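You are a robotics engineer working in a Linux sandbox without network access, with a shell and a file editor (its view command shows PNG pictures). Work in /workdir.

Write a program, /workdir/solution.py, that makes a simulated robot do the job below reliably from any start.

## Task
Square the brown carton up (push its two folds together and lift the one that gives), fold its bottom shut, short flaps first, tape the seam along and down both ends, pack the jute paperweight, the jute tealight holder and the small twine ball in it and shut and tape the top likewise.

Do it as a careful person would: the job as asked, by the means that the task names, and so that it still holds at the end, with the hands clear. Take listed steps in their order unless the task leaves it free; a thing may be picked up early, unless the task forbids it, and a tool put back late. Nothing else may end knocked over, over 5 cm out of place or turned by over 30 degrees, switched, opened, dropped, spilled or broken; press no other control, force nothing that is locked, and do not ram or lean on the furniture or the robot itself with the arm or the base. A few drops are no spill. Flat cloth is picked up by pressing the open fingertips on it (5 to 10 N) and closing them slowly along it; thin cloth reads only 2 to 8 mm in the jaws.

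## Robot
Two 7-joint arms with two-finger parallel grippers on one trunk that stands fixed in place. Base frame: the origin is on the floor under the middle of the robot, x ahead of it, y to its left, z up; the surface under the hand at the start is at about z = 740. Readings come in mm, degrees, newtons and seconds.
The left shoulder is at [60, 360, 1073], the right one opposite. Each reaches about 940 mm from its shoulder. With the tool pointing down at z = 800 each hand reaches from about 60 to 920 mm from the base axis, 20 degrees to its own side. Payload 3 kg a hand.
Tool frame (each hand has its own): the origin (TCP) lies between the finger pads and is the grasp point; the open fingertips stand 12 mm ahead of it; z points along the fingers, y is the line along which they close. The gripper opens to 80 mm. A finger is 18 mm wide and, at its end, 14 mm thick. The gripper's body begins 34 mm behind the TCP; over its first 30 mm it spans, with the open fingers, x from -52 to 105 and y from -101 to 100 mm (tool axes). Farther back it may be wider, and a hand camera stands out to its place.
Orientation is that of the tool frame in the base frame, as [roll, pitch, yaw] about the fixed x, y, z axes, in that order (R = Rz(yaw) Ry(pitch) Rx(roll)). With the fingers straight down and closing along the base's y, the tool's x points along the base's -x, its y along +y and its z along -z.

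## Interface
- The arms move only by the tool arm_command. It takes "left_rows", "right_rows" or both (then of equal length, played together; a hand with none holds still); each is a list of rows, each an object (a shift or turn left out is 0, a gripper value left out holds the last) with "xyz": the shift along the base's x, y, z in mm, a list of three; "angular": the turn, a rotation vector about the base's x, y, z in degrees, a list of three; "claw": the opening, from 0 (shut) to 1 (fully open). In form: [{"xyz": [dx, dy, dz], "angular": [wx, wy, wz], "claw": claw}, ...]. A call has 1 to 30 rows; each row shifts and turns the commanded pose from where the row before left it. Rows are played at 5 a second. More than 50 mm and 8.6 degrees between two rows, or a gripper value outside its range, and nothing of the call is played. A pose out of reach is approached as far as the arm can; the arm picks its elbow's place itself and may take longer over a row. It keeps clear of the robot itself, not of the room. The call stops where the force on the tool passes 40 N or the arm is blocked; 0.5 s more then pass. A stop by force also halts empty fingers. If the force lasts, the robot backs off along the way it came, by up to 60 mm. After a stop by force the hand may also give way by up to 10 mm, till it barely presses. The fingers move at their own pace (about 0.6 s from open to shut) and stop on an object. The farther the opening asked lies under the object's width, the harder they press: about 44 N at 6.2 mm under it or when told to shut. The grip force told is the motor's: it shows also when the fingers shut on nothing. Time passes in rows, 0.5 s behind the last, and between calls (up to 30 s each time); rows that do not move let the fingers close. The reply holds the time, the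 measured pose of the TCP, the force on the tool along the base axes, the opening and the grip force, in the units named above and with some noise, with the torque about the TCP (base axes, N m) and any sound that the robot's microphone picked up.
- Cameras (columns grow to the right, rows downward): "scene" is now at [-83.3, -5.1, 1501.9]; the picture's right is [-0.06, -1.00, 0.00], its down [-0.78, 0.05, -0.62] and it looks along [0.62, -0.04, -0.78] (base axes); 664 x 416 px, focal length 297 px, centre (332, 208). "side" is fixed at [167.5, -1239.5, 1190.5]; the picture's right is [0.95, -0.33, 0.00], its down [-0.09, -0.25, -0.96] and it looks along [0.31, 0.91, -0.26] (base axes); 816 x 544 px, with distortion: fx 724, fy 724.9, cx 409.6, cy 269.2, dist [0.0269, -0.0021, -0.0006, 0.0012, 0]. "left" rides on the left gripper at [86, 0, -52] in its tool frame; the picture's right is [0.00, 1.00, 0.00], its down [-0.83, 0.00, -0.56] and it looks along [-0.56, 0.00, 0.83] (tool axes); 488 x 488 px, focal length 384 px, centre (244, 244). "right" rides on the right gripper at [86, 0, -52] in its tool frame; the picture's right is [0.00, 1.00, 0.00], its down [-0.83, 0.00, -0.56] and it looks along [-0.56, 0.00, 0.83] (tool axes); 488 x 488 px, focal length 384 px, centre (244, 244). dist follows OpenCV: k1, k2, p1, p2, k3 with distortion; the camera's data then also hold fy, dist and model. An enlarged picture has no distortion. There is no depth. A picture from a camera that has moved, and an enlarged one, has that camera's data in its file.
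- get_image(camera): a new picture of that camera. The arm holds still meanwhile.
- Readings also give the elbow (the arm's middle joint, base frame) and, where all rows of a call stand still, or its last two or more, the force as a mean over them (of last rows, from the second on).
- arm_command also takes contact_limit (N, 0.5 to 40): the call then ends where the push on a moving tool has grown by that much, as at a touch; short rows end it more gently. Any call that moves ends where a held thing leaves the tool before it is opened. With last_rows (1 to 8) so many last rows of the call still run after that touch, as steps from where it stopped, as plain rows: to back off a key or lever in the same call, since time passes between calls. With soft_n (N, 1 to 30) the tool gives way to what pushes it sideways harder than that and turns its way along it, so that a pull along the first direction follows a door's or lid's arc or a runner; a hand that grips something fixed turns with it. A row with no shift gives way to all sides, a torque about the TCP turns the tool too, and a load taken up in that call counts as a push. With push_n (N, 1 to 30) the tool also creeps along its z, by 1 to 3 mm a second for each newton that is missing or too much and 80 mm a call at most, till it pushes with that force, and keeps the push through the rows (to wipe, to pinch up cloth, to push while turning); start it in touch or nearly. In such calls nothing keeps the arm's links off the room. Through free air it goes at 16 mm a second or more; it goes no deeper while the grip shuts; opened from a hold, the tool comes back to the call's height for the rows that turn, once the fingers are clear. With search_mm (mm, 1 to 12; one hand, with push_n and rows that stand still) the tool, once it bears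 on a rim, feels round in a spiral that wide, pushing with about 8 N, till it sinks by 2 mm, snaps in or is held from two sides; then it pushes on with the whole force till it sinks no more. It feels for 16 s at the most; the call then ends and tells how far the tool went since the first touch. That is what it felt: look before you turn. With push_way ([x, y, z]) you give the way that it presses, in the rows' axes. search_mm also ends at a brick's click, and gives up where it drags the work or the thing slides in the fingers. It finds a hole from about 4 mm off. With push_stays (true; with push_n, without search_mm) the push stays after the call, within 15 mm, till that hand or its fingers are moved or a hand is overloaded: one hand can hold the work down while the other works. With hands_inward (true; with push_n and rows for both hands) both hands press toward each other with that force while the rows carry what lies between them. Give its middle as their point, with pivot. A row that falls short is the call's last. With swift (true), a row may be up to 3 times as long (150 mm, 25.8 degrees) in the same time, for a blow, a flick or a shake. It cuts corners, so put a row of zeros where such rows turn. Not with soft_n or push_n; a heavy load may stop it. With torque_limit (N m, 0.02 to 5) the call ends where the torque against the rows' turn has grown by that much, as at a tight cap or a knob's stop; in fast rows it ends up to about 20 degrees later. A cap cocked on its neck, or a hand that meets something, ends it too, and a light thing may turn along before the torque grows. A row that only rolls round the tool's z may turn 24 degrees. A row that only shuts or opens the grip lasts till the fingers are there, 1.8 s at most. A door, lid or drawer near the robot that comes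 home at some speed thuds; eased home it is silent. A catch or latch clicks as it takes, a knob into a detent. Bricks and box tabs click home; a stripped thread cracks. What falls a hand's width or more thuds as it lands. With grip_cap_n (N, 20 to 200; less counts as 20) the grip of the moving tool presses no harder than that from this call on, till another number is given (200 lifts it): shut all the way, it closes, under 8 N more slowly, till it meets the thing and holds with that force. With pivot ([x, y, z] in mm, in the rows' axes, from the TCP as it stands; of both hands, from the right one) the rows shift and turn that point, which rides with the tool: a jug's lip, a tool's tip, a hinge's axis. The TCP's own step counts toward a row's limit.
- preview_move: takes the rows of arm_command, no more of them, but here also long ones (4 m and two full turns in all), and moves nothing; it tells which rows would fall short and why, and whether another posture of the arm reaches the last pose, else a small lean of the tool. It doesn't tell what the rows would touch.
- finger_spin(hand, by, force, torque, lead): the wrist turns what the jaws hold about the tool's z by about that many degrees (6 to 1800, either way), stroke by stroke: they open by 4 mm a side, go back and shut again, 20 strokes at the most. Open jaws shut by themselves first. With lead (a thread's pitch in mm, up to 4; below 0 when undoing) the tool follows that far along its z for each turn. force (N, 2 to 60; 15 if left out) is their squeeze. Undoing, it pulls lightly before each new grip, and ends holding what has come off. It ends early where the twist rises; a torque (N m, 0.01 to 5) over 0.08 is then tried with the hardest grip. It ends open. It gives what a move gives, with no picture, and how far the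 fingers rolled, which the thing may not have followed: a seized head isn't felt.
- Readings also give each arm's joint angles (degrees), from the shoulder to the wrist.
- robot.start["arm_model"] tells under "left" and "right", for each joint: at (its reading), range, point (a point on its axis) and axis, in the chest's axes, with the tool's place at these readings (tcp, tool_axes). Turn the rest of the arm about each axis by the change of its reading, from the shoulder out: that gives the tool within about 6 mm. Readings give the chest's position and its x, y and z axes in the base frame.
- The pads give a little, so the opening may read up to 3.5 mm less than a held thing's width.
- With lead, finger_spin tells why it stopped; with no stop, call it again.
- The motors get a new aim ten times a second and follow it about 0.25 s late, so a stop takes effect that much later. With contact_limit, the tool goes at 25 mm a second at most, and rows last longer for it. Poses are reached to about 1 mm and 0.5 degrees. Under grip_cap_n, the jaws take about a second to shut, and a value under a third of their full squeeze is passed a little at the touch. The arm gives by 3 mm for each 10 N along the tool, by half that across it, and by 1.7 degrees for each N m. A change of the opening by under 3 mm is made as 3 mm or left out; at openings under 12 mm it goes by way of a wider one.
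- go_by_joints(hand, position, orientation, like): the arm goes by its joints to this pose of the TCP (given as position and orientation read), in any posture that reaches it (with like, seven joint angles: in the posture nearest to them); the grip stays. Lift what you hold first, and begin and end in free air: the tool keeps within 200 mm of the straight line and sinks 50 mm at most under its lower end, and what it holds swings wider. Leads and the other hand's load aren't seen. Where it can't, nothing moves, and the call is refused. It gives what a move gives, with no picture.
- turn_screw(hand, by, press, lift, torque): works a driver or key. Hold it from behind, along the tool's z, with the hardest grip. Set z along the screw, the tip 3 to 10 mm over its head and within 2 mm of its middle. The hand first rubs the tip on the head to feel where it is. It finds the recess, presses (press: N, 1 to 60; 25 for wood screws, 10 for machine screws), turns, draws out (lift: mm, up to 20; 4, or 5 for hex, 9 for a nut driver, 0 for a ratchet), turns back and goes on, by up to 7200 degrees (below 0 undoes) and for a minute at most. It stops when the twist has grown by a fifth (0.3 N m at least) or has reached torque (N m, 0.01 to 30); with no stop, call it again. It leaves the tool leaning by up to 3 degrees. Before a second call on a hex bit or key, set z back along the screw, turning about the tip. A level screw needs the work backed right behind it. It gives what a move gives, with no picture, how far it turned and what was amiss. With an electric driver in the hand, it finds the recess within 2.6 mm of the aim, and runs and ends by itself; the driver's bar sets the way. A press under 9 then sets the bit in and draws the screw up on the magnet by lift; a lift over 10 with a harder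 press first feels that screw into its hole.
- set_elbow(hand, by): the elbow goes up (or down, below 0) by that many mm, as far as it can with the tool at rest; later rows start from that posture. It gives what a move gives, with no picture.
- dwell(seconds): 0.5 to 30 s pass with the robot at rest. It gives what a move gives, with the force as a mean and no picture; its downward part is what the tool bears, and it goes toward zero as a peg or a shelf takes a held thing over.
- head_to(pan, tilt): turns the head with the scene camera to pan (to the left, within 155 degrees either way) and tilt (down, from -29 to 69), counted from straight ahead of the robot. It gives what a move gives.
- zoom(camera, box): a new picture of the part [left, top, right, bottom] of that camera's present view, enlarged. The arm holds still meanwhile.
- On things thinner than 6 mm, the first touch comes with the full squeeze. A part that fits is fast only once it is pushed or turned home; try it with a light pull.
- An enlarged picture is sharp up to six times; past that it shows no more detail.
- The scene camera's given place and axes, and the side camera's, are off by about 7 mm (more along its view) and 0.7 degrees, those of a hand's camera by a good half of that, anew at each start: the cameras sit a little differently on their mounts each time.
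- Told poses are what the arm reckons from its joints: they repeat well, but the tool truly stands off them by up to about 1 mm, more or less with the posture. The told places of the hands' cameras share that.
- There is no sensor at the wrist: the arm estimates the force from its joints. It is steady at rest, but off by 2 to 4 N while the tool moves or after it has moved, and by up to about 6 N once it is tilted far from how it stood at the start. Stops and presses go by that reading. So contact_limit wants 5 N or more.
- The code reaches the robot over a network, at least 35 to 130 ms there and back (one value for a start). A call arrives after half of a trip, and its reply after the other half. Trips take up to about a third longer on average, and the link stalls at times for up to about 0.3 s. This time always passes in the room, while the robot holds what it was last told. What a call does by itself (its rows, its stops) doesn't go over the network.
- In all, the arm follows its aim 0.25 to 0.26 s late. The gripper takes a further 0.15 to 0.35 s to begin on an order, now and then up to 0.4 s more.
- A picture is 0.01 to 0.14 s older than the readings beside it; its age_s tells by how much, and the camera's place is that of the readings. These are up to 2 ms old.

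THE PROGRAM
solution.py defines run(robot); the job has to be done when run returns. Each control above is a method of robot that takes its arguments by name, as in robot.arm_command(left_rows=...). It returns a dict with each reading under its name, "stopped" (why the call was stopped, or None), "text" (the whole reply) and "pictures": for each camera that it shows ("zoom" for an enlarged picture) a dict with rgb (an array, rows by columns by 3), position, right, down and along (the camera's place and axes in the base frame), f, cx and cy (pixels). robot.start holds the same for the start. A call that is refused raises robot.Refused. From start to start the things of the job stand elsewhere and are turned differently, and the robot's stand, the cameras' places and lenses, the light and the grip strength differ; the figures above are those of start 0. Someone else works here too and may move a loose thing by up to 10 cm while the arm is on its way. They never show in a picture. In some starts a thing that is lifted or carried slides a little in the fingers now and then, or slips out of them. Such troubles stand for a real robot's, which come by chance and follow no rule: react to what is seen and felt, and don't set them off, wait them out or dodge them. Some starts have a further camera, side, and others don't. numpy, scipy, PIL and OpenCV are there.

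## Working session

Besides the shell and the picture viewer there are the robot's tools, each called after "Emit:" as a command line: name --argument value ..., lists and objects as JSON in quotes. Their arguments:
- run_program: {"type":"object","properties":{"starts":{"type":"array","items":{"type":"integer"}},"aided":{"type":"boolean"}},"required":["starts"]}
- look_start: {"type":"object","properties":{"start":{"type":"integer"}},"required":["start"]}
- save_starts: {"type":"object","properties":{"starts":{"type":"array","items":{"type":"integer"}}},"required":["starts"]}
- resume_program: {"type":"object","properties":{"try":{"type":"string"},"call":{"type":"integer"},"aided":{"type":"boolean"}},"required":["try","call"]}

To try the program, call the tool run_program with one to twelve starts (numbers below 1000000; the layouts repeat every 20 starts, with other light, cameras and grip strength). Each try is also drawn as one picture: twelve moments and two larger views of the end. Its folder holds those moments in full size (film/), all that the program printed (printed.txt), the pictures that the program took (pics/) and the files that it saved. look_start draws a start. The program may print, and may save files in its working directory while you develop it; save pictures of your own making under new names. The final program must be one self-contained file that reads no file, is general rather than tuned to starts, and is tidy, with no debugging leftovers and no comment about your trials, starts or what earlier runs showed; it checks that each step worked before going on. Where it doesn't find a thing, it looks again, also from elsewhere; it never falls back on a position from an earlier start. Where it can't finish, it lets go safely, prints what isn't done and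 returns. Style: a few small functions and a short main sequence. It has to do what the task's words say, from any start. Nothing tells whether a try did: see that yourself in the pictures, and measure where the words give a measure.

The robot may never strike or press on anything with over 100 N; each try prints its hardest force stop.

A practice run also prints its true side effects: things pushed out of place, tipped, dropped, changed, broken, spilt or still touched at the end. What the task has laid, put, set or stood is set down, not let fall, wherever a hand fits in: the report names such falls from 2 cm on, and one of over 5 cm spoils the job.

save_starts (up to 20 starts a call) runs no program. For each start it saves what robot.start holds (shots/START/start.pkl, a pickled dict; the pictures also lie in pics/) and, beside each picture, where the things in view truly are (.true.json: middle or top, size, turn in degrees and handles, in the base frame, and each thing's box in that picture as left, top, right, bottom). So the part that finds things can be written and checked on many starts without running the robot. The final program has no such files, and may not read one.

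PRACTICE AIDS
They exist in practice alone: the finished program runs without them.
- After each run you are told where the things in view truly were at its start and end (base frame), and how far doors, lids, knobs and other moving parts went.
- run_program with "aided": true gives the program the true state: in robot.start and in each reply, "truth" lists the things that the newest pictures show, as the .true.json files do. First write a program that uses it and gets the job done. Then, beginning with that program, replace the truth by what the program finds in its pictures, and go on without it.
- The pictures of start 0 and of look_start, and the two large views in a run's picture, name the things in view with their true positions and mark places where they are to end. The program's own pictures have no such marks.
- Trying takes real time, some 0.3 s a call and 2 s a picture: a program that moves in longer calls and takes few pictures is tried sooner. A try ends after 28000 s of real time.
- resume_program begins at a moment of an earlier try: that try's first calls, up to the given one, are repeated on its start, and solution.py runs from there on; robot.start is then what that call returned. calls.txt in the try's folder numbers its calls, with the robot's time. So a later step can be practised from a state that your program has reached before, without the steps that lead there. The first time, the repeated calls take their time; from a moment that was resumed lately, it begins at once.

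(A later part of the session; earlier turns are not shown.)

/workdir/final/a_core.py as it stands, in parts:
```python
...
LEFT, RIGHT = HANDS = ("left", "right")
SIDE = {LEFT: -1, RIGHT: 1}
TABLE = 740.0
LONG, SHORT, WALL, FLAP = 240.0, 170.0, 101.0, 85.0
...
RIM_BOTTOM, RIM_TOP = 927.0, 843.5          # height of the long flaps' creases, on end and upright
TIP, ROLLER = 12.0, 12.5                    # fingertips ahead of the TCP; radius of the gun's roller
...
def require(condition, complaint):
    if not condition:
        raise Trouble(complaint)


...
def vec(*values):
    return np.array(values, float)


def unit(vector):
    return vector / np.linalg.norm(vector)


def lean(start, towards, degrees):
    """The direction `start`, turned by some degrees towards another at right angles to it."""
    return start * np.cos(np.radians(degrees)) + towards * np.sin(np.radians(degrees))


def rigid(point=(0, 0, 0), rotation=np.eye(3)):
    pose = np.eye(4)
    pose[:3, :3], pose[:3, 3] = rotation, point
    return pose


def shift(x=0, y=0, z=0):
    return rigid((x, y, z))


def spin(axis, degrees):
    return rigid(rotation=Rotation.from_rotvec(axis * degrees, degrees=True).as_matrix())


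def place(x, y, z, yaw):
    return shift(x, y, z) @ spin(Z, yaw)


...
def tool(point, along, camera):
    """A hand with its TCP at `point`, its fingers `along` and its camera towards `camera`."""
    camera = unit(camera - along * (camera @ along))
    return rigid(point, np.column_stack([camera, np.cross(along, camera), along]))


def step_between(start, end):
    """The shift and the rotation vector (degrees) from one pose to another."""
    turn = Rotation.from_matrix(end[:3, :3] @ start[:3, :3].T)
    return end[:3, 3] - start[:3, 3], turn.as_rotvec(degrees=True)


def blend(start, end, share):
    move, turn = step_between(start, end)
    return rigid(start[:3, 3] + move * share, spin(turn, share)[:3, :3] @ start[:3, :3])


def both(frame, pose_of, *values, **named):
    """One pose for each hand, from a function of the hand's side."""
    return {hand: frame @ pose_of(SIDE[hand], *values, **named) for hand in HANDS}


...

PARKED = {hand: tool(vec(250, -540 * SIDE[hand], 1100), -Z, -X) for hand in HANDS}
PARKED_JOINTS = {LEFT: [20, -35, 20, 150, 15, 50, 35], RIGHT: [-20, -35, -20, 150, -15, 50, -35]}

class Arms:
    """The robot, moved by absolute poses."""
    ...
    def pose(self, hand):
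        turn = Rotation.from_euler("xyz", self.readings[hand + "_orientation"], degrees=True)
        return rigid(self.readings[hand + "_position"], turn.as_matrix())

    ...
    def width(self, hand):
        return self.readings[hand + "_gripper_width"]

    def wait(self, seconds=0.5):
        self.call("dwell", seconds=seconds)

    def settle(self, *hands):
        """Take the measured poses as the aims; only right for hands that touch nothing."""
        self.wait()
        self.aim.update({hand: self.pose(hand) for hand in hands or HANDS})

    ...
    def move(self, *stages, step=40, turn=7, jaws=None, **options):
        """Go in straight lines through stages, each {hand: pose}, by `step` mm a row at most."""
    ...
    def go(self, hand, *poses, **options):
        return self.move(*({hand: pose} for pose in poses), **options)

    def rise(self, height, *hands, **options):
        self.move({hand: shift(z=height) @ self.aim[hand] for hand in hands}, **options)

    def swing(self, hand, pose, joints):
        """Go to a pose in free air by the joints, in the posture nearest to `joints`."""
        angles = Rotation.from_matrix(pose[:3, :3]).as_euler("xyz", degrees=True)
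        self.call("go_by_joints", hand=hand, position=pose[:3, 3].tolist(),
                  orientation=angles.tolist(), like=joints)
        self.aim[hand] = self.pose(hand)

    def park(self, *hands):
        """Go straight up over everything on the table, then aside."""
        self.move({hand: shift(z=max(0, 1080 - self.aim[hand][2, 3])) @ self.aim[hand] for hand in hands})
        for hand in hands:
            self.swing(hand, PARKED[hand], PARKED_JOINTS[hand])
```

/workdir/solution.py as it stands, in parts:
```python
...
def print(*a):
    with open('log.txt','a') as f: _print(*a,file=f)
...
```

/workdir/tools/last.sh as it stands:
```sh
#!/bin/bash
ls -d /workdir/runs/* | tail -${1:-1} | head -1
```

```bash
cd /workdir/final && python3 - <<'E'
s=open('a_core.py').read()
s=s.replace('vec(250, -540 * SIDE[hand], 1100)','vec(350, -600 * SIDE[hand], 1080)')
s=s.replace('PARKED_JOINTS = {LEFT: [20, -35, 20, 150, 15, 50, 35], RIGHT: [-20, -35, -20, 150, -15, 50, -35]}','PARKED_JOINTS = [-13, -33, -25, 148, -15, 63, -27]')
s=s.replace('PARKED[hand], PARKED_JOINTS[hand])','PARKED[hand], PARKED_JOINTS)')
s=s.replace('''    def swing(self''','''    def press(self, hand, way, give, point=(0, 0, 0), reach=25):
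        """Push along `way` till a point that rides with the tool lags `give` mm behind its aim.

        The lag tells small forces better than the force reading. Returns how far the aim went.
        """
        start, depth = self.aim[hand], 0.0
        while True:
            missing = give - way @ ((self.aim[hand] - self.pose(hand)) @ vec(*point, 1))[:3]
            if missing < 0.5:
                return depth
            depth += missing
            require(depth < reach, f"the {hand} hand met nothing to press on")
            self.go(hand, rigid(way * depth) @ start, step=3)

    def swing(self''')
open('a_core.py','w').write(s)
E
cat > c_steps.py <<'E'


# ---------------------------------------------------------------- squaring the carton up

def fold_finger(side, u, height, slant, deeper=0):
    """Fingers whose inner sides touch a fold of the flat carton, leaning outwards by `slant`."""
    along, inward = lean(-Z, -side * X, slant), lean(-side * X, Z, slant)
    return tool(vec(u, 0, height) + (deeper - TIP) * along - 9 * inward, along, -X)


def on_folds(flat, angle, tilt, corner, left_slant, right_slant):
    """Both hands on the folds of a tube opened by `angle`, tilted on its lower right `corner`."""
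    left = vec(corner, 0, 3) - LONG * lean(X, Z, -tilt)
    right = vec(corner, 0, 3) + SHORT * lean(X, Z, angle - tilt)
    return {LEFT: flat @ fold_finger(-1, left[0], left[2] + 1.5, left_slant, 3),
            RIGHT: flat @ fold_finger(1, right[0], right[2] + 1, right_slant, 7)}


OPENING = [(20, 0, 128, 3, 5), (30, 2, 138, 8, 8), (45, 7, 158, 15, 11), (60, 15, 180, 20, 15),
           (75, 20, 190, 22, 15), (90, 25, 200, 25, 15), (105, 30, 200, 30, 15), (120, 34, 200, 38, 15)]
EASING = [(120, 24, 200, 42, 15), (105, 10, 200, 38, 15), (95, 4, 200, 33, 15), (85, 0, 200, 26, 15),
          (65, 0, 200, 22, 15)]


def square_up(arms, eyes):
    """Push the folds together, lift the one that gives, and bend the creases past square."""
    flat = eyes.flat()

    def at_folds(gap, height):
        return {LEFT: flat @ fold_finger(-1, -121 - gap, height + 1, -5),
                RIGHT: flat @ fold_finger(1, 290 + gap, height + 2, 0)}

    def squeeze(force, lift, rows):
        arms.move({LEFT: arms.aim[LEFT], RIGHT: shift(z=lift) @ arms.aim[RIGHT]},
                  step=lift / rows + 0.001, hands_inward=True, push_n=force)
        return np.linalg.norm(step_between(arms.pose(LEFT), arms.pose(RIGHT))[0])

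    arms.move(at_folds(14, 200), jaws=64)
    arms.move(at_folds(14, 20))
    arms.settle()
    arms.move(at_folds(14, 20), at_folds(12, 0), at_folds(3, 0), step=10)
    for force in (12, 18, 22, 26, 30, 30):
        squeeze(force, 3, 6)
    squeeze(10, 30, 10)
    arms.move(*(on_folds(flat, *stage) for stage in OPENING), step=8, turn=4)
    arms.wait(10)
    arms.move(*(on_folds(flat, *stage) for stage in EASING), step=8, turn=4)
    arms.move({hand: rigid(SIDE[hand] * 30 * flat[:3, 0] + 40 * Z) @ arms.aim[hand] for hand in HANDS})
    arms.park(*HANDS)
    eyes.carton, eyes.angle = flat @ shift(80), 72
    eyes.lying()
    require(eyes.angle > 50, "the carton did not open")


def stand_up(arms, eyes):
    """Take the lying tube by its left bottom flap and tip it on end, at the work place."""
    lying, wall = eyes.carton, lean(X, Z, eyes.angle)
    slant = np.interp(lying[0, 3], [500, 680], [45, 20])
    pinch = tool(vec(-118.5, -123, 2) + 125 * wall, lean(Y, -wall, slant), -wall)
    clear = lying @ pinch @ shift(z=-60)
    arms.go(LEFT, tool(clear[:3, 3] + 200 * Z, -Z, -X), shift(z=60) @ clear, clear, jaws=40)
    arms.go(LEFT, lying @ pinch, step=15)
    arms.grip(0, LEFT)
    require(arms.width(LEFT) > 0.5, "the left bottom flap was missed")
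    edge = shift(y=136)
    goal = eyes.work @ shift(-85 * wall[0], -85 * wall[2], 0)
    arms.go(LEFT, *(shift(z=min(4, 20 * share)) @ blend(lying @ edge, goal, share) @ spin(X, -90 * share)
                    @ np.linalg.inv(edge) @ pinch for share in np.linspace(0, 1, 19)[1:]), step=25)
    arms.rise(-4, LEFT, step=2)
    arms.grip(32, LEFT)
    arms.go(LEFT, arms.aim[LEFT] @ shift(z=-50))
    arms.park(LEFT)
    eyes.carton = shift(z=RIM_BOTTOM - TABLE) @ eyes.work


def flap_pinch(side, angle, height):
    """Fingers from above on a short flap of the standing tube."""
    return tool(vec(118.5 * side, 0, height), -Z, -lean(X, Y, angle))


def set_square(arms, eyes):
    """Take both short flaps and set the standing tube down square at the work place."""
    tube = eyes.standing()
    goal = shift(z=RIM_BOTTOM - TABLE) @ eyes.work
    arms.move(both(tube, flap_pinch, eyes.angle, 160), jaws=40)
    arms.move(both(tube, flap_pinch, eyes.angle, 62), step=20)
    arms.grip(0, *HANDS)
    require(min(map(arms.width, HANDS)) > 0.5, "a short flap was missed")
    arms.move(both(tube, flap_pinch, eyes.angle, 67), both(goal, flap_pinch, 90, 67),
              both(goal, flap_pinch, 90, 62), step=15, turn=4)
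    arms.grip(32, *HANDS)
    arms.move(both(goal, flap_pinch, 90, 160))
    eyes.carton = goal


# ---------------------------------------------------------------- folding the flaps

def short_finger(side, u, height):
    """An open hand, straight down, with its inner fingertip `u` from the middle."""
    return tool(vec(side * (u + 47), 22, height + TIP), -Z, -Y)


def long_pinch(side, angle, back=0):
    """The left hand on the near long flap's corner or the right on the far one's, folded by `angle`."""
    flap = lean(Z, -side * Y, angle)
    along = lean(-flap, -side * X, 65)
    return tool(vec(104 * side, 86 * side, 0) + 66 * flap - back * along, along, side * flap - X)


def fingertips(point, along, camera):
    """A leaning hand whose lowest fingertip edge is at `point`."""
    return tool(point + 9 * np.hypot(*along[:2]) * Z - TIP * along, along, camera)


def fold_short_flaps(arms, box):
    """Bend both short flaps well past flat at once, so that they stay nearly shut."""
    def fingers(*path):
        return (both(box, short_finger, u, height) for u, height in path)

    arms.move(*fingers((150, 146)), jaws=80)
    arms.move(*fingers((145, 58)))
    arms.move(*fingers((128, 58), (110, 56), (90, 50), (76, 40), (68, 21), (66, -4), (68, -19), (74, -33)), step=8)
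    arms.wait(10)
    arms.move(*fingers((66, -4), (66, 41)), step=15)
    arms.move(*fingers((120, 166)))


def fold_long_flaps(arms, box):
    """Fold the long flaps in over the short ones, then press them shut to set their creases."""
    def holding(height, v=-12):
        return box @ fingertips(vec(0, v, height), lean(-Z, -Y, 30), -Y)

    def straddling(height):
        return box @ fingertips(vec(-35, 0, height), lean(-Z, X, 20), -X)

    def fold_half(hand):
        arms.go(hand, box @ long_pinch(SIDE[hand], 0), step=20)
        arms.grip(0, hand)
        require(arms.width(hand) > 0.5, "a long flap was missed")
        arms.go(hand, *(box @ long_pinch(SIDE[hand], angle) for angle in range(5, 46, 5)))

    arms.go(LEFT, box @ long_pinch(-1, 0, 70), jaws=32)
    arms.go(RIGHT, holding(130))
    arms.go(RIGHT, holding(30), holding(-8), step=20)
    fold_half(LEFT)
    arms.go(RIGHT, holding(30, 3), holding(140, 13), box @ short_finger(1, 150, 190))
    arms.go(RIGHT, box @ long_pinch(1, 0, 70), jaws=32)
    fold_half(RIGHT)
    arms.move(*(both(box, long_pinch, angle) for angle in range(50, 76, 5)))
    arms.wait(6)
    arms.move(*(both(box, long_pinch, angle) for angle in range(70, 44, -5)))
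    arms.grip(16, *HANDS)
    arms.move(both(box, long_pinch, 45, 50), both(shift(z=80) @ box, long_pinch, 45, 130))
    arms.park(RIGHT)
    arms.go(LEFT, straddling(150), straddling(70), jaws=76)
    arms.go(LEFT, straddling(-3), step=8)
    arms.wait(10)
    arms.go(LEFT, straddling(130), step=20)


def shut(arms, eyes):
    box = eyes.open_box()
    fold_short_flaps(arms, box)
    fold_long_flaps(arms, box)


# ---------------------------------------------------------------- taping

GUN_GRIP = tool(vec(-182, 33, 2.5), lean(-Z, X, 14), -X)
HOLDING_JOINTS = [45, 0, 19, 135, -107, 45, -45]


def roller(u, height, slope, v=0):
    """The hand that has the gun's roller at (u, v, height), its handle `slope` over the seam."""
    x, y = lean(-X, -Z, slope), lean(-X, Z, 90 - slope)
    return rigid((u, v, height), np.column_stack([x, y, Y])) @ GUN_GRIP


def near_flap_finger(angle, gap):
    """The shut left hand, coming from the near left, on the near long flap folded by `angle`."""
    along = lean(-Z, lean(Y, X, 18), 60)
    hand = tool(vec(-30, -86, gap + 1.5) + 32 * lean(Z, Y, angle), along, Z)
    return hand @ shift(9, 0, -TIP)


def take_gun(arms, eyes):
    grip = eyes.gun() @ GUN_GRIP
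    arms.go(RIGHT, shift(z=150) @ grip, jaws=44)
    arms.go(RIGHT, grip, step=20)
    arms.grip(0, RIGHT)
    arms.wait()
    require(abs(arms.width(RIGHT) - 22) < 2, "the gun's handle was missed")
    arms.rise(250, RIGHT)
    return grip


def put_gun_back(arms, grip):
    arms.go(RIGHT, shift(z=200) @ grip, shift(z=20) @ grip)
    arms.go(RIGHT, grip, step=4)
    arms.grip(44, RIGHT)
    arms.park(RIGHT)


def hold_shut(arms, box):
    """Shut the near long flap with the left hand and bear on it, so that the carton stays put."""
    arms.grip(0, LEFT)
    arms.swing(LEFT, box @ near_flap_finger(48, 140), HOLDING_JOINTS)
    arms.go(LEFT, box @ near_flap_finger(48, 40))
    arms.settle(LEFT)
    arms.go(LEFT, *(box @ near_flap_finger(angle, 0) for angle in range(50, 91, 10)), step=10)
    arms.go(LEFT, box @ near_flap_finger(90, -8), step=3)


def lay_tape(arms, box):
    """Roll up the left end, along the seam and down the right end, and cut the tape there."""
    def roll(*path, **options):
        arms.go(RIGHT, *(box @ roller(*stage) for stage in path), **options)

    def press(way, give):
        arms.settle(RIGHT)
        start = (np.linalg.inv(box) @ arms.aim[RIGHT] @ np.linalg.inv(GUN_GRIP))[:3, 3]
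        depth = arms.press(RIGHT, box[:3, :3] @ way, give, np.linalg.inv(GUN_GRIP)[:3, 3])
        return start + depth * way

    roll((230, 120, 60), (60, 85, 80, 10), (-160, 80, 84, 10), (-165, 20, 84), (-150, -52, 84))
    arms.settle(RIGHT)
    roll((-143, -52, 84))
    u = press(X, 5.5)[0]
    roll((u, -4, 84), step=6)
    roll((-143, 10, 84), (-143, 75, 84, 10), (-110, 75, 84, 12), step=20)
    arms.settle(RIGHT)
    roll((-110, 45, 84, 6), (-110, 19, 84), step=8)
    height = 14 + 5 - arms.press(RIGHT, -Z, 3)
    roll((-90, height, 80), (118, height, 80), step=8)
    roll((124, 20, 80), (144, 20, 45), (144, -5, 45), step=10)
    u = press(-X, 4.5)[0]
    roll((u, -52, 45), step=6)
    cut = False
    for slope in (52, 58, 64):
        blade = max(ROLLER, 26.2 * np.sin(np.radians(slope)) - 11.2 * np.cos(np.radians(slope)))
        roll((u + blade - ROLLER + 1, -52, slope), turn=3)
        if "snap" in arms.readings["text"]:
            cut = True
            break
    roll((190, -52, slope), step=10)
    roll((260, 110, 64))
    require(cut, "the tape was not cut")


def tape(arms, eyes):
    grip = take_gun(arms, eyes)
    box = eyes.shut_box()
    hold_shut(arms, box)
    lay_tape(arms, box)
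    put_gun_back(arms, grip)
    arms.go(LEFT, box @ near_flap_finger(90, 40), box @ shift(-60, -20) @ near_flap_finger(90, 140))
    arms.park(LEFT)


# ---------------------------------------------------------------- turning the carton over

def end_finger(side, reach, height, roll):
    """Fingertips on an end wall; the camera is down at a roll of 180 and up at 0."""
    slant = 13 * np.cos(np.radians(roll))
    along, camera = lean(-side * X, -Z, slant), lean(Z, -side * X, slant)
    tips = tool(9 * abs(along[2]) * side * X - TIP * along, along, camera)
    return shift(side * reach, 0, height) @ spin(X, roll) @ tips


def turn_over(arms, eyes):
    """Take the carton between the fingertips of both hands and roll it upright."""
    start, goal = shift(z=TABLE - RIM_BOTTOM) @ eyes.shut_box(), eyes.work

    def carrying(share):
        height = np.interp(share, [0, 0.15, 0.75, 1], [105, 185, 185, 94])
        return both(blend(start, goal, min(1, 2 * share)), end_finger, 119, height, 180 * (1 - share))

    arms.move(both(start, short_finger, 210, 320), jaws=40)
    arms.move(both(start, end_finger, 175, 200, 180), both(start, end_finger, 135, 130, 180),
              both(start, end_finger, 135, 105, 180))
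    arms.settle()
    arms.move(carrying(0), step=4)
    arms.move(*map(carrying, np.linspace(0, 1, 21)[1:]), step=20)
    arms.move(both(goal, end_finger, 119, 86, 0), both(goal, end_finger, 135, 86, 0), step=4)
    arms.move(both(goal, end_finger, 175, 220, 0), both(goal, short_finger, 210, 320))
    arms.park(*HANDS)
    eyes.carton = shift(z=RIM_TOP - TABLE) @ goal


# ---------------------------------------------------------------- packing

FLOOR = 748.0 - RIM_TOP
THINGS = {"jute paperweight": (32, 1), "jute tealight holder": (40, -1), "small twine ball": (42, 0)}


def inside(u, height, roll=0):
    """The left hand in the open carton, where its camera just fits, `height` over the floor."""
    return tool(vec(u, 26, FLOOR + height), lean(-Z, X, roll), -Y)


def pack(arms, eyes, name):
    """Set a thing down in the middle of the carton and push it to its own end."""
    height, end = THINGS[name]
    box = eyes.open_box()
    grip = eyes.thing(name) @ tool(vec(0, 0, 20), -Z, -X)
    arms.go(LEFT, shift(z=130) @ grip, jaws=80)
    arms.go(LEFT, grip, step=20)
    arms.grip(0, LEFT)
    require(abs(arms.width(LEFT) - 53) < 6, f"the {name} was missed")
    arms.go(LEFT, shift(z=240) @ grip, box @ inside(14 * end, 260))
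    require(arms.width(LEFT) > 40, f"the {name} slipped out")
    arms.go(LEFT, box @ inside(14 * end, 30), step=25)
    arms.settle(LEFT)
    arms.press(LEFT, -Z, 2)
    arms.grip(68, LEFT)
    arms.go(LEFT, box @ inside(14 * end, height + 25), step=20)
    if end:
        arms.grip(0, LEFT)
        arms.go(LEFT, box @ inside(-26 * end, height + 25, -15 * end), box @ inside(-26 * end, 22, -15 * end),
                box @ inside(0, 22), step=8, turn=3)
        arms.grip(80, LEFT)
        arms.grip(60, LEFT)
    arms.go(LEFT, box @ inside(0, 60), box @ inside(0, 260), step=30)
E
cat > shim.py <<'E'


# ---------------------------------------------------------------- practice only
import sys as _sys
np.set_printoptions(precision=1, suppress=True, linewidth=200)
def log(*a):
    with open('log.txt','a') as f: print(*a,file=f)
TRUTH={}; NEW={}; COUNT=[0]
def angles():
    o=' '.join(''.join(w[0] for w in n.split()[2:]).replace('f','F',1 if n.split()[2]=='front' else 0)+f'={t["now"]:.0f}' for n,t in sorted(NEW.items()) if 'now' in t and n.startswith('brown') and abs(t['now'])>=3 and 'back wall' not in n and 'left wall' not in n)
    c=NEW.get('brown carton')
    return o+(' C%s y%.0f t%.0f'%(np.array(c['centre']).astype(int),c['yaw'],c['tilt']) if c else '')
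_call=Arms.call
def call(self,control,**k):
    COUNT[0]+=1; r=_call(self,control,**k)
    if r.get('truth'):
        NEW.clear(); NEW.update({t['name']:t for t in r['truth']}); TRUTH.update(NEW)
    f=_sys._getframe(1); st=[]
    while f and f.f_code.co_name!='run':
        if not f.f_code.co_name.startswith('<') and not isinstance(f.f_locals.get('self'),Arms): st.append(f'{f.f_code.co_name}:{f.f_lineno}')
        f=f.f_back
    hs=[h for h in HANDS if h+'_rows' in k or k.get('hand')==h] if control!='dwell' else HANDS
    o=' '.join(f'{h[0].upper()}{self.pose(h)[:3,3].round().astype(int)} F{self.force(h).round().astype(int)} w{self.width(h):.1f}' for h in hs)
    t=r.get('text',''); ex=(' HEARD '+t.split('heard:')[1].split('\n')[0][:30] if 'heard:' in t else '')+(' STOP '+r['stopped'][:90] if r.get('stopped') else '')
    log(' '.join(f'{COUNT[0]} {st[0] if st else ""} {control[:3]} {o} | {angles()}{ex}'.split()).replace('[ ','['))
    with open('joints.txt','a') as f: print(COUNT[0],self.readings['left_joint angles'],self.readings['right_joint angles'],file=f)
    return r
Arms.call=call
_press=Arms.press
def press(self,*a,**k):
    d=_press(self,*a,**k); log('   pressed %.1f'%d); return d
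Arms.press=press

def view_from(eye,target,up):
    al=unit(target-eye); dn=-unit(up-al*(up@al)); C=np.column_stack([Y,vec(-.8274,0,-.5616),vec(-.5616,0,.8274)])
    R=Rotation.from_matrix(np.column_stack([np.cross(dn,al),dn,al])@C.T).as_matrix()
    return rigid(eye,R)@shift(-86,0,52)

class Eyes:
    def __init__(s,arms):
        s.arms=arms; s.angle=90; s.carton=None
    def look(s,hand,target,distance,tilt=12):
        other=LEFT if hand==RIGHT else RIGHT
        if abs(s.arms.aim[other][1,3]-target[1])<330: s.arms.park(other)
        s.arms.go(hand,view_from(target+distance*lean(Z,-X,tilt),target,-X)); s.arms.wait()
        s.arms.call('get_image',camera=hand)
    def survey(s):
        a=s.arms; a.park(*HANDS); a.call('get_image',camera='scene')
        t=TRUTH['brown carton back wall']; V=-unit(vec(*t['axis'][:2],0)); yaw=np.degrees(np.arctan2(-V[0],V[1]))
        s.carton=place(*t['centre'][:2],TABLE,yaw)@shift(-170)
        key=tuple(round(v) for v in TRUTH['project board']['centre'][:2])
        n=min(range(20),key=lambda i:np.hypot(*(vec(*BOARDS[i])-key)))
        g=TRUTH['red tape gun']; right=g['centre'][1]+65
        left=min(TRUTH[k]['centre'][1]-(50 if 'paper' in k else 28) for k in THINGS)
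        s.work=place(EDGES[n]+105,(left+right)/2,TABLE,-90); log('layout',n,'work',s.work[:3,3],'span',left-right)
    def flat(s):
        s.look(RIGHT,(s.carton@shift(85))[:3,3],470)
        t=TRUTH['brown carton back wall']; V=-unit(vec(*t['axis'][:2],0))
        s.carton=place(*t['centre'][:2],TABLE,np.degrees(np.arctan2(-V[0],V[1])))@shift(-170); return s.carton
    def lying(s):
        s.look(RIGHT,(s.carton@shift(20,0,150))[:3,3],380); s.arms.park(RIGHT)
        c=TRUTH['brown carton']; s.angle=TRUTH['brown carton right wall']['now']; s.carton=place(*c['centre'][:2],TABLE,c['yaw']); return s.carton
    def box(s,hand):
        s.look(hand,s.carton[:3,3]+60*Z,330)
        c=TRUTH['brown carton']; s.angle=TRUTH['brown carton right wall']['now']; z=s.carton[2,3]
        yaw=(c['yaw']+225)%180-225
        s.carton=place(*c['centre'][:2],z,yaw)@rigid(lean(X,Y,s.angle)*(87 if z>900 else -87)); log('   box',s.carton[:3,3],yaw,s.angle); return s.carton
    def standing(s): return s.box(RIGHT)
    def open_box(s): return s.box(LEFT)
    def shut_box(s): return s.box(LEFT)
    def gun(s):
        s.look(RIGHT,vec(*TRUTH['red tape gun']['centre']),380)
        g=TRUTH['red tape gun']; return place(*g['centre'][:2],770.5,g['yaw'])@shift(140.5,-50)
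    def thing(s,name):
        s.look(LEFT,vec(*TRUTH[name]['centre']),300,25)
        t=TRUTH[name]; return place(*t['centre'][:2],749,(t['yaw']+90)%180-90 if 'paper' in name else 0)
EDGES=[275,280,275,270,370,505,272,270,510,425,465,275,272,360,310,272,268,365,270,310]
BOARDS=[(496,182),(431,269),(471,290),(505,95),(720,152),(703,113),(419,121),(566,148),(751,112),(628,199),(644,161),(470,232),(551,145),(645,162),(578,245),(489,153),(619,150),(631,126),(526,142),(667,205)]
E
cat > z_aided.py <<'E'


def run(robot):
    arms = Arms(robot); eyes = Eyes(arms)
    try:
        eyes.survey()
        for step in (square_up, stand_up, set_square, shut, tape, turn_over):
            step(arms, eyes)
        for name in THINGS:
            pack(arms, eyes, name)
        shut(arms, eyes); tape(arms, eyes)
    except Trouble as t:
        log('TROUBLE', t); print('TROUBLE', t)
E
cat > mk.sh <<'E'
#!/bin/bash
cd /workdir/final; cat "$@" > ../solution.py; python3 -m py_compile ../solution.py
E
chmod +x mk.sh; ./mk.sh a_core.py c_steps.py shim.py z_aided.py; cd ..; grep -n "Refused" runs/039_start0/*.py | head -2; python3 -c "import scipy; print(scipy.__version__)"
```

```text
1.16.1
```

Emit:
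run_program --starts '[0]' --aided true

```text
start 0: the program ran to its end; ended at 57 s after 23 calls; force stops 1, the hardest at 41 N; side effects: carton right is still touched; picture: runs/040_start0/film.png
truly, at the start (base frame, mm): brown carton middle [547.0, -151.0, 742.0], turned -83.0 degrees; jute paperweight middle [496.0, 182.0, 765.0], turned 20.0 degrees; brown carton inside top [503.0, -156.0, 828.0], turned -83.0 degrees; jute tealight holder middle [530.0, 88.0, 769.0], turned 20.0 degrees; small twine ball middle [462.0, 276.0, 770.0], turned 20.0 degrees; brown carton back bottom flap middle [474.0, -330.0, 752.0], turned to 0.0 degrees (shut 90.0, open 0.0); brown carton back wall middle [568.0, -319.0, 752.0], turned to 178.0 degrees (shut 90.0, open 0.0); brown carton right bottom flap middle [482.0, -365.0, 745.0], turned to -0.0 degrees (shut 90.0, open 0.0); brown carton right wall middle [572.0, -354.0, 745.0], turned to 2.0 degrees (shut 90.0, open 0.0); project board middle [496.0, 182.0, 744.0], turned 20.0 degrees; brown carton front bottom flap middle [454.0, -162.0, 742.0], turned to 0.0 degrees (shut 90.0, open 0.0); brown carton back top flap middle [661.0, -308.0, 752.0], turned to 0.0 degrees (shut 90.0, open 0.0); brown carton left bottom flap middle [454.0, -126.0, 749.0], turned to 0.0 degrees (shut 90.0, open 0.0); brown carton left wall middle [543.0, -116.0, 749.0], turned to 2.0 degrees (shut 90.0, open 0.0); brown carton right top flap middle [661.0, -343.0, 745.0], turned to -0.0 degrees (shut 90.0, open 0.0); brown carton front top flap middle [640.0, -139.0, 742.0], turned to 0.0 degrees (shut 90.0, open 0.0)
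truly, at the end (base frame, mm): brown carton middle [560.0, -263.0, 742.0], turned -83.0 degrees; jute paperweight middle [496.0, 182.0, 765.0], turned 20.0 degrees; brown carton inside top [515.0, -269.0, 828.0], turned -83.0 degrees; jute tealight holder middle [530.0, 88.0, 769.0], turned 20.0 degrees; small twine ball middle [462.0, 276.0, 770.0], turned 20.0 degrees; brown carton left wall middle [547.0, -161.0, 827.0], turned to 77.2 degrees (shut 90.0, open 0.0); brown carton right wall middle [577.0, -403.0, 826.0], turned to 77.2 degrees (shut 90.0, open 0.0); brown carton left top flap middle [636.0, -150.0, 827.0], turned to 0.0 degrees (shut 90.0, open 0.0); brown carton left bottom flap middle [458.0, -172.0, 827.0], turned to 0.0 degrees (shut 90.0, open 0.0); brown carton right top flap middle [666.0, -392.0, 826.0], turned to -0.0 degrees (shut 90.0, open 0.0); brown carton back wall middle [564.0, -300.0, 911.0], turned to 102.8 degrees (shut 90.0, open 0.0); brown carton right bottom flap middle [487.0, -414.0, 826.0], turned to -0.0 degrees (shut 90.0, open 0.0); brown carton back top flap middle [657.0, -289.0, 911.0], turned to 0.0 degrees (shut 90.0, open 0.0); brown carton back bottom flap middle [471.0, -312.0, 911.0], turned to 0.0 degrees (shut 90.0, open 0.0); brown carton front top flap middle [653.0, -252.0, 742.0], turned to 0.1 degrees (shut 90.0, open 0.0); brown carton front bottom flap middle [466.0, -275.0, 742.0], turned to 0.1 degrees (shut 90.0, open 0.0)
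truly, parts that move: brown carton back bottom flap turns from 90 (shut) to 0 (open) degrees: 0 at the start, 0 to 0 on the way, 0 at the end; brown carton back wall turns from 90 (shut) to 0 (open) degrees: 178 at the start, 53.5 to 178 on the way, 102.8 at the end; brown carton right bottom flap turns from 90 (shut) to 0 (open) degrees: -0 at the start, -0 to -0 on the way, -0 at the end; brown carton right wall turns from 90 (shut) to 0 (open) degrees: 2 at the start, 2 to 126.5 on the way, 77.2 at the end; brown carton front bottom flap turns from 90 (shut) to 0 (open) degrees: 0 at the start, 0 to 0.1 on the way, 0.1 at the end; brown carton back top flap turns from 90 (shut) to 0 (open) degrees: 0 at the start, 0 to 0 on the way, 0 at the end; brown carton left bottom flap turns from 90 (shut) to 0 (open) degrees: 0 at the start, 0 to 0 on the way, 0 at the end; brown carton left wall turns from 90 (shut) to 0 (open) degrees: 2 at the start, 2 to 126.5 on the way, 77.2 at the end
TROUBLE the arm was stopped (stopped in row 29 (right hand): the force on the tool passed its limit at 41 N (the readings are from after the stop); the commanded pose is now the measured one)
```

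```bash
cd /workdir && cut -c1-200 runs/040_start0/log.txt; grep -n "" solution.py | sed -n '228,236p'
```

```text
1 dwe L[497 213 1064] F[0 0 0] w80.0 R[509 -275 1047] F[0 0 0] w80.0 | C[547 -151 742] y-83 t0
2 survey:562 arm L[498 213 1080] F[1 0 -2] w80.0 R[509 -275 1080] F[1 -1 0] w80.0 | C[547 -151 742] y-83 t0
3 survey:562 go_ L[350 600 1080] F[0 1 0] w80.0 | C[547 -151 742] y-83 t0
4 survey:562 go_ R[350 -600 1080] F[1 1 -1] w80.0 | C[547 -151 742] y-83 t0
5 survey:562 get | C[547 -151 742] y-83 t0
layout 0 work [ 380. -221.  740.] span 562.0
6 look:559 arm R[521 -234 1118] F[-1 -2 -1] w80.0 | C[547 -151 742] y-83 t0
7 look:559 dwe L[350 600 1080] F[1 0 0] w80.0 R[521 -235 1118] F[0 -1 -1] w80.0 | C[547 -151 742] y-83 t0
8 look:560 get | C[547 -151 742] y-83 t0
9 square_up:229 arm L[530 -8 955] F[-1 0 0] w64.0 R[585 -460 953] F[0 1 1] w64.0 | C[547 -151 742] y-83 t0
10 square_up:230 arm L[530 -8 774] F[1 0 0] w64.0 R[585 -460 774] F[0 0 1] w64.0 | C[547 -151 742] y-83 t0
11 square_up:231 dwe L[530 -8 774] F[1 0 0] w64.0 R[585 -461 774] F[0 0 1] w64.0 | C[547 -151 742] y-83 t0
12 square_up:232 arm L[531 -19 753] F[0 1 0] w64.0 R[584 -449 754] F[1 -2 1] w64.0 | C[547 -151 742] y-83 t0
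13 squeeze:225 arm L[533 -23 753] F[-1 11 1] w64.0 R[584 -446 758] F[2 -11 0] w64.0 | C[547 -150 742] y-83 t0
14 squeeze:225 arm L[534 -23 753] F[-3 18 4] w64.0 R[584 -446 761] F[3 -17 0] w64.0 | C[547 -150 743] y-83 t1
15 squeeze:225 arm L[534 -23 753] F[-3 22 5] w64.0 R[583 -446 763] F[3 -21 0] w64.0 | rw=5 C[547 -151 742] y-83 t0
16 squeeze:225 arm L[534 -24 753] F[-3 26 6] w64.0 R[583 -446 768] F[3 -27 1] w64.0 | rw=6 C[547 -151 742] y-83 t0
17 squeeze:225 arm L[535 -24 753] F[-3 31 6] w64.0 R[583 -446 771] F[4 -28 1] w64.0 | rw=8 C[547 -151 742] y-83 t0
18 squeeze:225 arm L[535 -24 753] F[-3 30 6] w64.0 R[583 -446 774] F[3 -28 2] w64.0 | rw=8 C[547 -151 742] y-83 t0
19 squeeze:225 arm L[533 -24 753] F[0 9 1] w64.0 R[584 -444 803] F[1 -10 -1] w64.0 | rw=11 C[547 -152 748] y-83 t3
20 square_up:236 arm L[546 -138 874] F[-1 5 -1] w64.0 R[576 -385 912] F[0 -3 0] w64.0 | rw=116 C[560 -253 805] y-83 t32
21 square_up:236 arm L[546 -143 881] F[-1 5 -2] w64.0 R[573 -367 916] F[2 -4 -1] w64.0 | rw=126 C[559 -258 810] y-83 t35
22 square_up:237 dwe L[546 -143 881] F[-1 5 -2] w64.0 R[573 -366 916] F[1 -4 -1] w64.0 | rw=126 C[559 -258 810] y-83 t35
23 square_up:238 arm L[543 -106 755] F[2 2 0] w64.0 R[583 -432 918] F[-1 0 3] w64.0 | rw=77 C[560 -263 742] y-83 t0 STOP stopped in row 29 (right hand): the force on the tool passed its limit at 41 N 
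TROUBLE the arm was stopped (stopped in row 29 (right hand): the force on the tool passed its limit at 41 N (the readings are from after the stop); the commanded pose is now the measured one)
228:
229:    arms.move(at_folds(14, 200), jaws=64)
230:    arms.move(at_folds(14, 20))
231:    arms.settle()
232:    arms.move(at_folds(14, 20), at_folds(12, 0), at_folds(3, 0), step=10)
233:    for force in (12, 18, 22, 26, 30, 30):
234:        squeeze(force, 3, 6)
235:    squeeze(10, 30, 10)
236:    arms.move(*(on_folds(flat, *stage) for stage in OPENING), step=8, turn=4)
```

```bash
cd /workdir/final && python3 - <<'E'
s=open('c_steps.py').read()
a=s.index('def on_folds'); b=s.index('def square_up')
s=s[:a]+'''def on_folds(flat, angle, tilt, corner, left_slant, right_slant, overlap):
    """Both hands on the folds of a tube opened by `angle`, tilted on its lower right `corner`."""
    left = vec(corner, 0, 3) - LONG * lean(X, Z, -tilt)
    right = vec(corner, 0, 3) + SHORT * lean(X, Z, angle - tilt)
    return {LEFT: flat @ fold_finger(-1, left[0], left[2] + 1.5, left_slant, 3),
            RIGHT: flat @ fold_finger(1, right[0], right[2] + 1, right_slant, overlap)}


OPENING = [(20, 0, 128, 3, 5, 7), (30, 2, 138, 8, 8, 7), (45, 7, 158, 15, 11, 7), (60, 15, 180, 20, 15, 7),
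           (75, 20, 190, 22, 15, 7), (90, 25, 200, 25, 15, 7), (105, 30, 200, 30, 15, 7), (120, 34, 200, 38, 15, 7)]
EASING = [(112, 26, 200, 35, 13, 14), (105, 20, 200, 32, 10, 18), (98, 14, 200, 30, 6, 20), (91, 8, 200, 27, 3, 20),
          (84, 3, 200, 24, 0, 20), (78, 0, 200, 20, 0, 20), (68, 0, 200, 20, 0, 20)]


'''+s[b:]
open('c_steps.py','w').write(s)
E
cat > z_exp.py <<'E'


def run(robot):
    arms = Arms(robot); eyes = Eyes(arms)
    flat=place(547.3,-150.3,TABLE,-83); eyes.work=place(380,-221,TABLE,-90)
    try:
        for st in EASING:
            arms.move(on_folds(flat,*st),step=8,turn=4); log('    plan',st)
        arms.move({hand: rigid(SIDE[hand] * 30 * flat[:3, 0] + 40 * Z) @ arms.aim[hand] for hand in HANDS})
        arms.park(*HANDS)
        eyes.carton, eyes.angle = flat @ shift(80), 72
        eyes.lying()
        for step in (stand_up, set_square, shut, tape, turn_over):
            step(arms, eyes)
        for name in THINGS:
            pack(arms, eyes, name)
        shut(arms, eyes); tape(arms, eyes)
    except Trouble as t:
        log('TROUBLE', t); print('TROUBLE', t)
E
./mk.sh a_core.py c_steps.py shim.py z_exp.py; sed -n 20,24p ../runs/040_start0/calls.txt
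```

```text
20 39.1 s arm_command
21 40.2 s arm_command
22 50.8 s dwell
23 57.4 s arm_command
```

Emit:
resume_program --try "040_start0" --call 22 --aided true

```text
start 0: the program ran to its end; ended at 153 s after 50 calls; force stops 1, the hardest at 46 N; side effects: carton left bottom is still touched; carton right bottom is still touched; picture: runs/041_start0/film.png
truly, at the start (base frame, mm): brown carton middle [547.0, -151.0, 742.0], turned -83.0 degrees; jute paperweight middle [496.0, 182.0, 765.0], turned 20.0 degrees; brown carton inside top [503.0, -156.0, 828.0], turned -83.0 degrees; jute tealight holder middle [530.0, 88.0, 769.0], turned 20.0 degrees; small twine ball middle [462.0, 276.0, 770.0], turned 20.0 degrees; brown carton back bottom flap middle [474.0, -330.0, 752.0], turned to 0.0 degrees (shut 90.0, open 0.0); brown carton back wall middle [568.0, -319.0, 752.0], turned to 178.0 degrees (shut 90.0, open 0.0); brown carton right bottom flap middle [482.0, -365.0, 745.0], turned to -0.0 degrees (shut 90.0, open 0.0); brown carton right wall middle [572.0, -354.0, 745.0], turned to 2.0 degrees (shut 90.0, open 0.0); project board middle [496.0, 182.0, 744.0], turned 20.0 degrees; brown carton front bottom flap middle [454.0, -162.0, 742.0], turned to 0.0 degrees (shut 90.0, open 0.0); brown carton back top flap middle [661.0, -308.0, 752.0], turned to 0.0 degrees (shut 90.0, open 0.0); brown carton left bottom flap middle [454.0, -126.0, 749.0], turned to 0.0 degrees (shut 90.0, open 0.0); brown carton left wall middle [543.0, -116.0, 749.0], turned to 2.0 degrees (shut 90.0, open 0.0); brown carton right top flap middle [661.0, -343.0, 745.0], turned to -0.0 degrees (shut 90.0, open 0.0); brown carton front top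 flap middle [640.0, -139.0, 742.0], turned to 0.0 degrees (shut 90.0, open 0.0)
truly, at the end (base frame, mm): brown carton middle [295.0, -219.0, 876.0], turned -90.0 degrees; jute paperweight middle [496.0, 182.0, 765.0], turned 20.0 degrees; brown carton inside top [381.0, -219.0, 921.0], turned -90.0 degrees; jute tealight holder middle [530.0, 88.0, 769.0], turned 20.0 degrees; small twine ball middle [462.0, 276.0, 770.0], turned 20.0 degrees; brown carton right bottom flap middle [382.0, -299.0, 923.0], turned to 90.9 degrees (shut 90.0, open 0.0); brown carton left bottom flap middle [381.0, -141.0, 923.0], turned to 90.8 degrees (shut 90.0, open 0.0); brown carton front bottom flap middle [294.0, -219.0, 970.0], turned to -1.5 degrees (shut 90.0, open 0.0); brown carton back bottom flap middle [468.0, -221.0, 970.0], turned to 0.2 degrees (shut 90.0, open 0.0); brown carton back wall middle [468.0, -221.0, 876.0], turned to 90.8 degrees (shut 90.0, open 0.0); brown carton right wall middle [381.0, -342.0, 876.0], turned to 89.2 degrees (shut 90.0, open 0.0); brown carton left wall middle [382.0, -98.0, 876.0], turned to 89.2 degrees (shut 90.0, open 0.0); brown carton front top flap middle [295.0, -219.0, 783.0], turned to 0.8 degrees (shut 90.0, open 0.0); brown carton back top flap middle [467.0, -221.0, 783.0], turned to 1.4 degrees (shut 90.0, open 0.0); brown carton right top flap middle [381.0, -342.0, 787.0], turned to -0.0 degrees (shut 90.0, open 0.0); brown carton left top flap middle [382.0, -98.0, 787.0], turned to -0.0 degrees (shut 90.0, open 0.0)
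truly, parts that move: brown carton back bottom flap turns from 90 (shut) to 0 (open) degrees: 0 at the start, 0 to 0.2 on the way, 0.2 at the end; brown carton back wall turns from 90 (shut) to 0 (open) degrees: 178 at the start, 53.5 to 178 on the way, 90.8 at the end; brown carton right bottom flap turns from 90 (shut) to 0 (open) degrees: -0 at the start, -0 to 123.8 on the way, 90.9 at the end; brown carton right wall turns from 90 (shut) to 0 (open) degrees: 2 at the start, 2 to 126.5 on the way, 89.2 at the end; brown carton front bottom flap turns from 90 (shut) to 0 (open) degrees: 0 at the start, -1.9 to 0.2 on the way, -1.5 at the end; brown carton back top flap turns from 90 (shut) to 0 (open) degrees: 0 at the start, 0 to 1.4 on the way, 1.4 at the end; brown carton left bottom flap turns from 90 (shut) to 0 (open) degrees: 0 at the start, -1.2 to 125.3 on the way, 90.8 at the end; brown carton left wall turns from 90 (shut) to 0 (open) degrees: 2 at the start, 2 to 126.5 on the way, 89.2 at the end
TROUBLE the arm was stopped (stopped in row 7 (right hand): the force on the tool passed its limit at 46 N (the readings are from after the stop); the commanded pose is now the measured one)
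```

```bash
cd /workdir && cut -c1-170 runs/041_start0/log.txt | grep -v "dwe\|get"; tail -3 runs/041_start0/joints.txt
```

```text
2 arm L[544 -123 851] F[0 3 -1] w64.0 R[573 -368 910] F[2 -1 1] w64.0 | rw=119 C[560 -253 794] y-83 t26
    plan (112, 26, 200, 35, 13, 14)
3 arm L[543 -113 828] F[-1 3 -2] w64.0 R[574 -371 906] F[1 0 1] w64.0 | rw=113 C[560 -254 782] y-83 t20
    plan (105, 20, 200, 32, 10, 18)
4 arm L[542 -106 805] F[-1 3 -1] w64.0 R[575 -375 904] F[0 -1 0] w64.0 | rw=105 C[560 -253 767] y-83 t12
    plan (98, 14, 200, 30, 6, 20)
5 arm L[541 -101 781] F[1 2 -2] w64.0 R[575 -377 904] F[0 -1 0] w64.0 | rw=96 C[560 -259 744] y-83 t1
    plan (91, 8, 200, 27, 3, 20)
6 arm L[542 -100 761] F[0 0 -2] w64.0 R[576 -384 904] F[1 0 0] w64.0 | rw=93 C[560 -260 742] y-83 t0
    plan (84, 3, 200, 24, 0, 20)
7 arm L[542 -100 754] F[0 4 8] w64.0 R[576 -392 902] F[1 1 1] w64.0 | rw=90 C[560 -260 742] y-83 t0
    plan (78, 0, 200, 20, 0, 20)
8 arm L[542 -100 754] F[-1 3 8] w64.0 R[581 -421 894] F[0 1 1] w64.0 | rw=80 C[560 -259 742] y-83 t0
    plan (68, 0, 200, 20, 0, 20)
9 arm L[538 -70 789] F[0 -1 -2] w64.0 R[585 -450 933] F[1 1 -1] w64.0 | rw=76 C[560 -259 742] y-83 t0
10 arm L[538 -70 1080] F[1 1 -2] w64.0 R[584 -450 1080] F[0 0 -1] w64.0 | rw=76 C[560 -259 742] y-83 t0
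11 go_ L[350 600 1080] F[2 0 0] w64.0 | rw=76 C[560 -259 742] y-83 t0
12 go_ R[350 -600 1080] F[0 1 0] w64.0 | rw=76 C[560 -259 742] y-83 t0
13 look:559 arm R[540 -250 1181] F[-1 0 1] w64.0 | rw=76 C[560 -259 742] y-83 t0
16 lying:575 arm R[540 -249 1181] F[-1 0 1] w64.0 | rw=76 C[560 -259 742] y-83 t0
17 lying:575 go_ R[350 -600 1080] F[1 0 1] w64.0 | rw=76 C[560 -259 742] y-83 t0
18 stand_up:252 arm L[381 -203 930] F[2 -2 0] w40.0 | rw=76 C[560 -259 742] y-83 t0
19 stand_up:252 arm L[382 -203 899] F[3 -2 -1] w40.0 | rw=76 C[560 -259 742] y-83 t0
20 stand_up:253 arm L[428 -187 864] F[2 -2 0] w40.0 | rw=76 C[560 -259 742] y-83 t0
21 stand_up:254 arm L[428 -187 865] F[2 -1 2] w3.2 | rw=75 C[560 -262 742] y-84 t0
22 stand_up:258 arm L[422 -113 1004] F[0 2 -1] w3.2 | rw=72 C[306 -203 879] y-87 t89
23 stand_up:260 arm L[422 -113 1000] F[1 1 0] w3.2 | rw=72 C[306 -203 877] y-87 t90
24 stand_up:261 arm L[422 -113 1000] F[0 0 -1] w32.2 | rw=72 C[306 -204 876] y-86 t90
25 stand_up:262 arm L[451 -120 1040] F[1 2 1] w32.2 | rw=72 C[306 -204 876] y-86 t90
26 stand_up:263 arm L[451 -121 1081] F[-1 0 -2] w32.2 | rw=72 C[306 -204 876] y-86 t90
27 stand_up:263 go_ L[350 600 1080] F[1 0 0] w32.2 | rw=72 C[306 -204 876] y-86 t90
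28 look:559 arm R[372 -221 1229] F[-1 -1 0] w64.0 | rw=72 C[306 -204 876] y-86 t90
   box [ 390.5 -224.9  927. ] -86.0 72.1
31 set_square:276 arm L[382 -106 1088] F[0 0 -1] w40.2 R[399 -344 1087] F[0 1 0] w40.0 | rw=72 C[306 -204 876] y-86 t90
32 set_square:277 arm L[382 -106 990] F[0 1 0] w40.2 R[399 -344 989] F[-1 0 2] w40.0 | rw=72 C[306 -204 876] y-86 t90
33 set_square:278 arm L[382 -104 989] F[2 4 0] w3.2 R[399 -345 988] F[1 -3 1] w3.5 | rw=72 C[306 -205 876] y-86 t90
34 set_square:280 arm L[381 -100 989] F[2 1 0] w3.2 R[380 -341 988] F[1 -2 1] w3.2 | rw=90 C[294 -221 876] y-90 t90
35 set_square:282 arm L[380 -102 990] F[1 -1 1] w32.2 R[380 -340 988] F[1 0 2] w32.2 | rw=90 C[294 -221 876] y-90 t90
36 set_square:283 arm L[381 -102 1088] F[1 0 0] w32.2 R[380 -341 1087] F[-1 0 -1] w32.2 | rw=90 C[294 -221 876] y-90 t90
37 look:558 arm R[380 -341 1086] F[-1 0 -1] w32.2 | rw=90 C[294 -221 876] y-90 t90
38 look:558 go_ R[350 -600 1080] F[1 2 0] w32.2 | rw=90 C[294 -221 876] y-90 t90
39 look:559 arm L[372 -220 1229] F[1 0 1] w32.2 | rw=90 C[294 -221 876] y-90 t90
   box [ 381.  -220.8  927. ] -90.0 90.1
42 fold_short_flaps:311 arm L[403 -24 1085] F[1 0 1] w80.0 R[403 -418 1086] F[0 0 0] w80.0 | rw=90 C[294 -221 876] y-90 t90
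43 fold_short_flaps:312 arm L[403 -28 998] F[-1 1 0] w80.0 R[403 -412 998] F[0 0 1] w80.0 | rw=90 C[294 -221 876] y-90 t90
44 fold_short_flaps:313 arm L[403 -100 908] F[2 -3 2] w80.0 R[403 -340 909] F[0 3 5] w80.0 | lbf=124 rbf=123 rw=90 C[294 -220 876] y-90 t90
46 fold_short_flaps:315 arm L[403 -107 981] F[1 0 -1] w80.0 R[402 -333 981] F[1 0 -1] w80.0 | lbf=75 rbf=74 rw=89 C[294 -219 876] y-90 t90
47 fold_short_flaps:316 arm L[404 -53 1106] F[0 -1 -2] w80.0 R[403 -387 1106] F[0 0 -1] w80.0 | lbf=75 rbf=74 rw=89 C[294 -219 876] y-90 t90
48 fold_long_flaps:333 arm L[294 -53 1023] F[0 1 -2] w31.8 | lbf=75 rbf=74 rw=89 C[294 -219 876] y-90 t90
49 fold_long_flaps:334 arm R[375 -220 1073] F[-1 0 1] w80.0 | lbf=75 rbf=74 rw=89 C[294 -219 876] y-90 t90
50 fold_long_flaps:335 arm R[377 -220 939] F[-1 0 3] w80.0 | lbf=91 rbf=91 rw=89 C[295 -219 876] y-90 t90 STOP stopped in row 7 (right hand): the force on the tool passed
TROUBLE the arm was stopped (stopped in row 7 (right hand): the force on the tool passed its limit at 46 N (the readings are from after the stop); the commanded pose is n
48 [56.2, -16.4, -1.1, 154.2, 117.3, 35.7, -139.1] [-0.6, -38.6, -3.3, 149.3, -2.3, 69.3, -2.3]
49 [56.1, -16.4, -1.1, 154.2, 117.2, 35.6, -138.8] [8.7, -17.4, 9.1, 134.7, 10.9, 91.5, 13.9]
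50 [56.1, -16.4, -1.1, 154.2, 117.2, 35.6, -138.8] [8.9, -5.7, 10.2, 144.4, 10.9, 70.2, 12.2]
```

```bash
cd /workdir/final && python3 - <<'E'
s=open('c_steps.py').read()
s=s.replace("def holding(height, v=-12):","def holding(height, v=-26):")
s=s.replace("holding(30), holding(-8), step=20","holding(30), holding(-6), step=20")
s=s.replace("for angle in range(5, 46, 5)","for angle in range(5, 36, 5)")
s=s.replace("holding(30, 3), holding(140, 13)","holding(30, -12), holding(140, 0)")
s=s.replace("for angle in range(50, 76, 5)","for angle in range(40, 76, 5)")
s=s.replace("left[2] + 1.5, left_slant, 3)","left[2] + 3, left_slant, 3)")
open('c_steps.py','w').write(s)
s=open('shim.py').read()
s+='''
def resumed(robot,work):
    arms=Arms(robot); eyes=Eyes(arms); eyes.work=place(*work,TABLE,-90)
    c=TRUTH['brown carton']; z=RIM_BOTTOM if c['centre'][2]>840 else RIM_TOP; eyes.angle=TRUTH['brown carton right wall']['now']
    eyes.carton=place(*c['centre'][:2],z,(c['yaw']+225)%180-225)@rigid(lean(X,Y,eyes.angle)*(87 if z>900 else -87))
    return arms,eyes
def rest(arms,eyes,*first,begin=0):
    steps=[square_up,stand_up,set_square,shut,tape,turn_over]+[lambda a,e,n=n:pack(a,e,n) for n in THINGS]+[shut,tape]
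    try:
        for f in first: f()
        for st in steps[begin:]: st(arms,eyes)
    except Trouble as t:
        log('TROUBLE', t); print('TROUBLE', t)
'''
open('shim.py','w').write(s)
E
cat > z_exp.py <<'E'


def run(robot):
    arms,eyes=resumed(robot,(380,-221)); TRUTH.setdefault('red tape gun',{'centre':[600,-540,769]})
    rest(arms,eyes,lambda:fold_long_flaps(arms,eyes.carton),begin=4)
E
./mk.sh a_core.py c_steps.py shim.py z_exp.py
cat > ../tools/lg.sh <<'E'
#!/bin/bash
# compact log of the newest run: lg.sh [from] [to] [dir]
d=${3:-$(/workdir/tools/last.sh)}
awk -v a=${1:-0} -v b=${2:-9999} '{ if ($1+0>0) n=$1+0; if (n>=a && n<=b) print }' $d/log.txt | grep -v "^[0-9]* [a-z_:0-9]* \(dwe\|get\|go_\)\|^[0-9]* look" | sed -e 's/ arm / /' -e 's/ rw=\(89\|90\|91\)//' -e 's/ t90//' | awk -F'|' '{ if (NF>1 && $2==p) print $1; else print; if (NF>1) p=$2 }' | cut -c1-190
E
```

```text
(no output)
```

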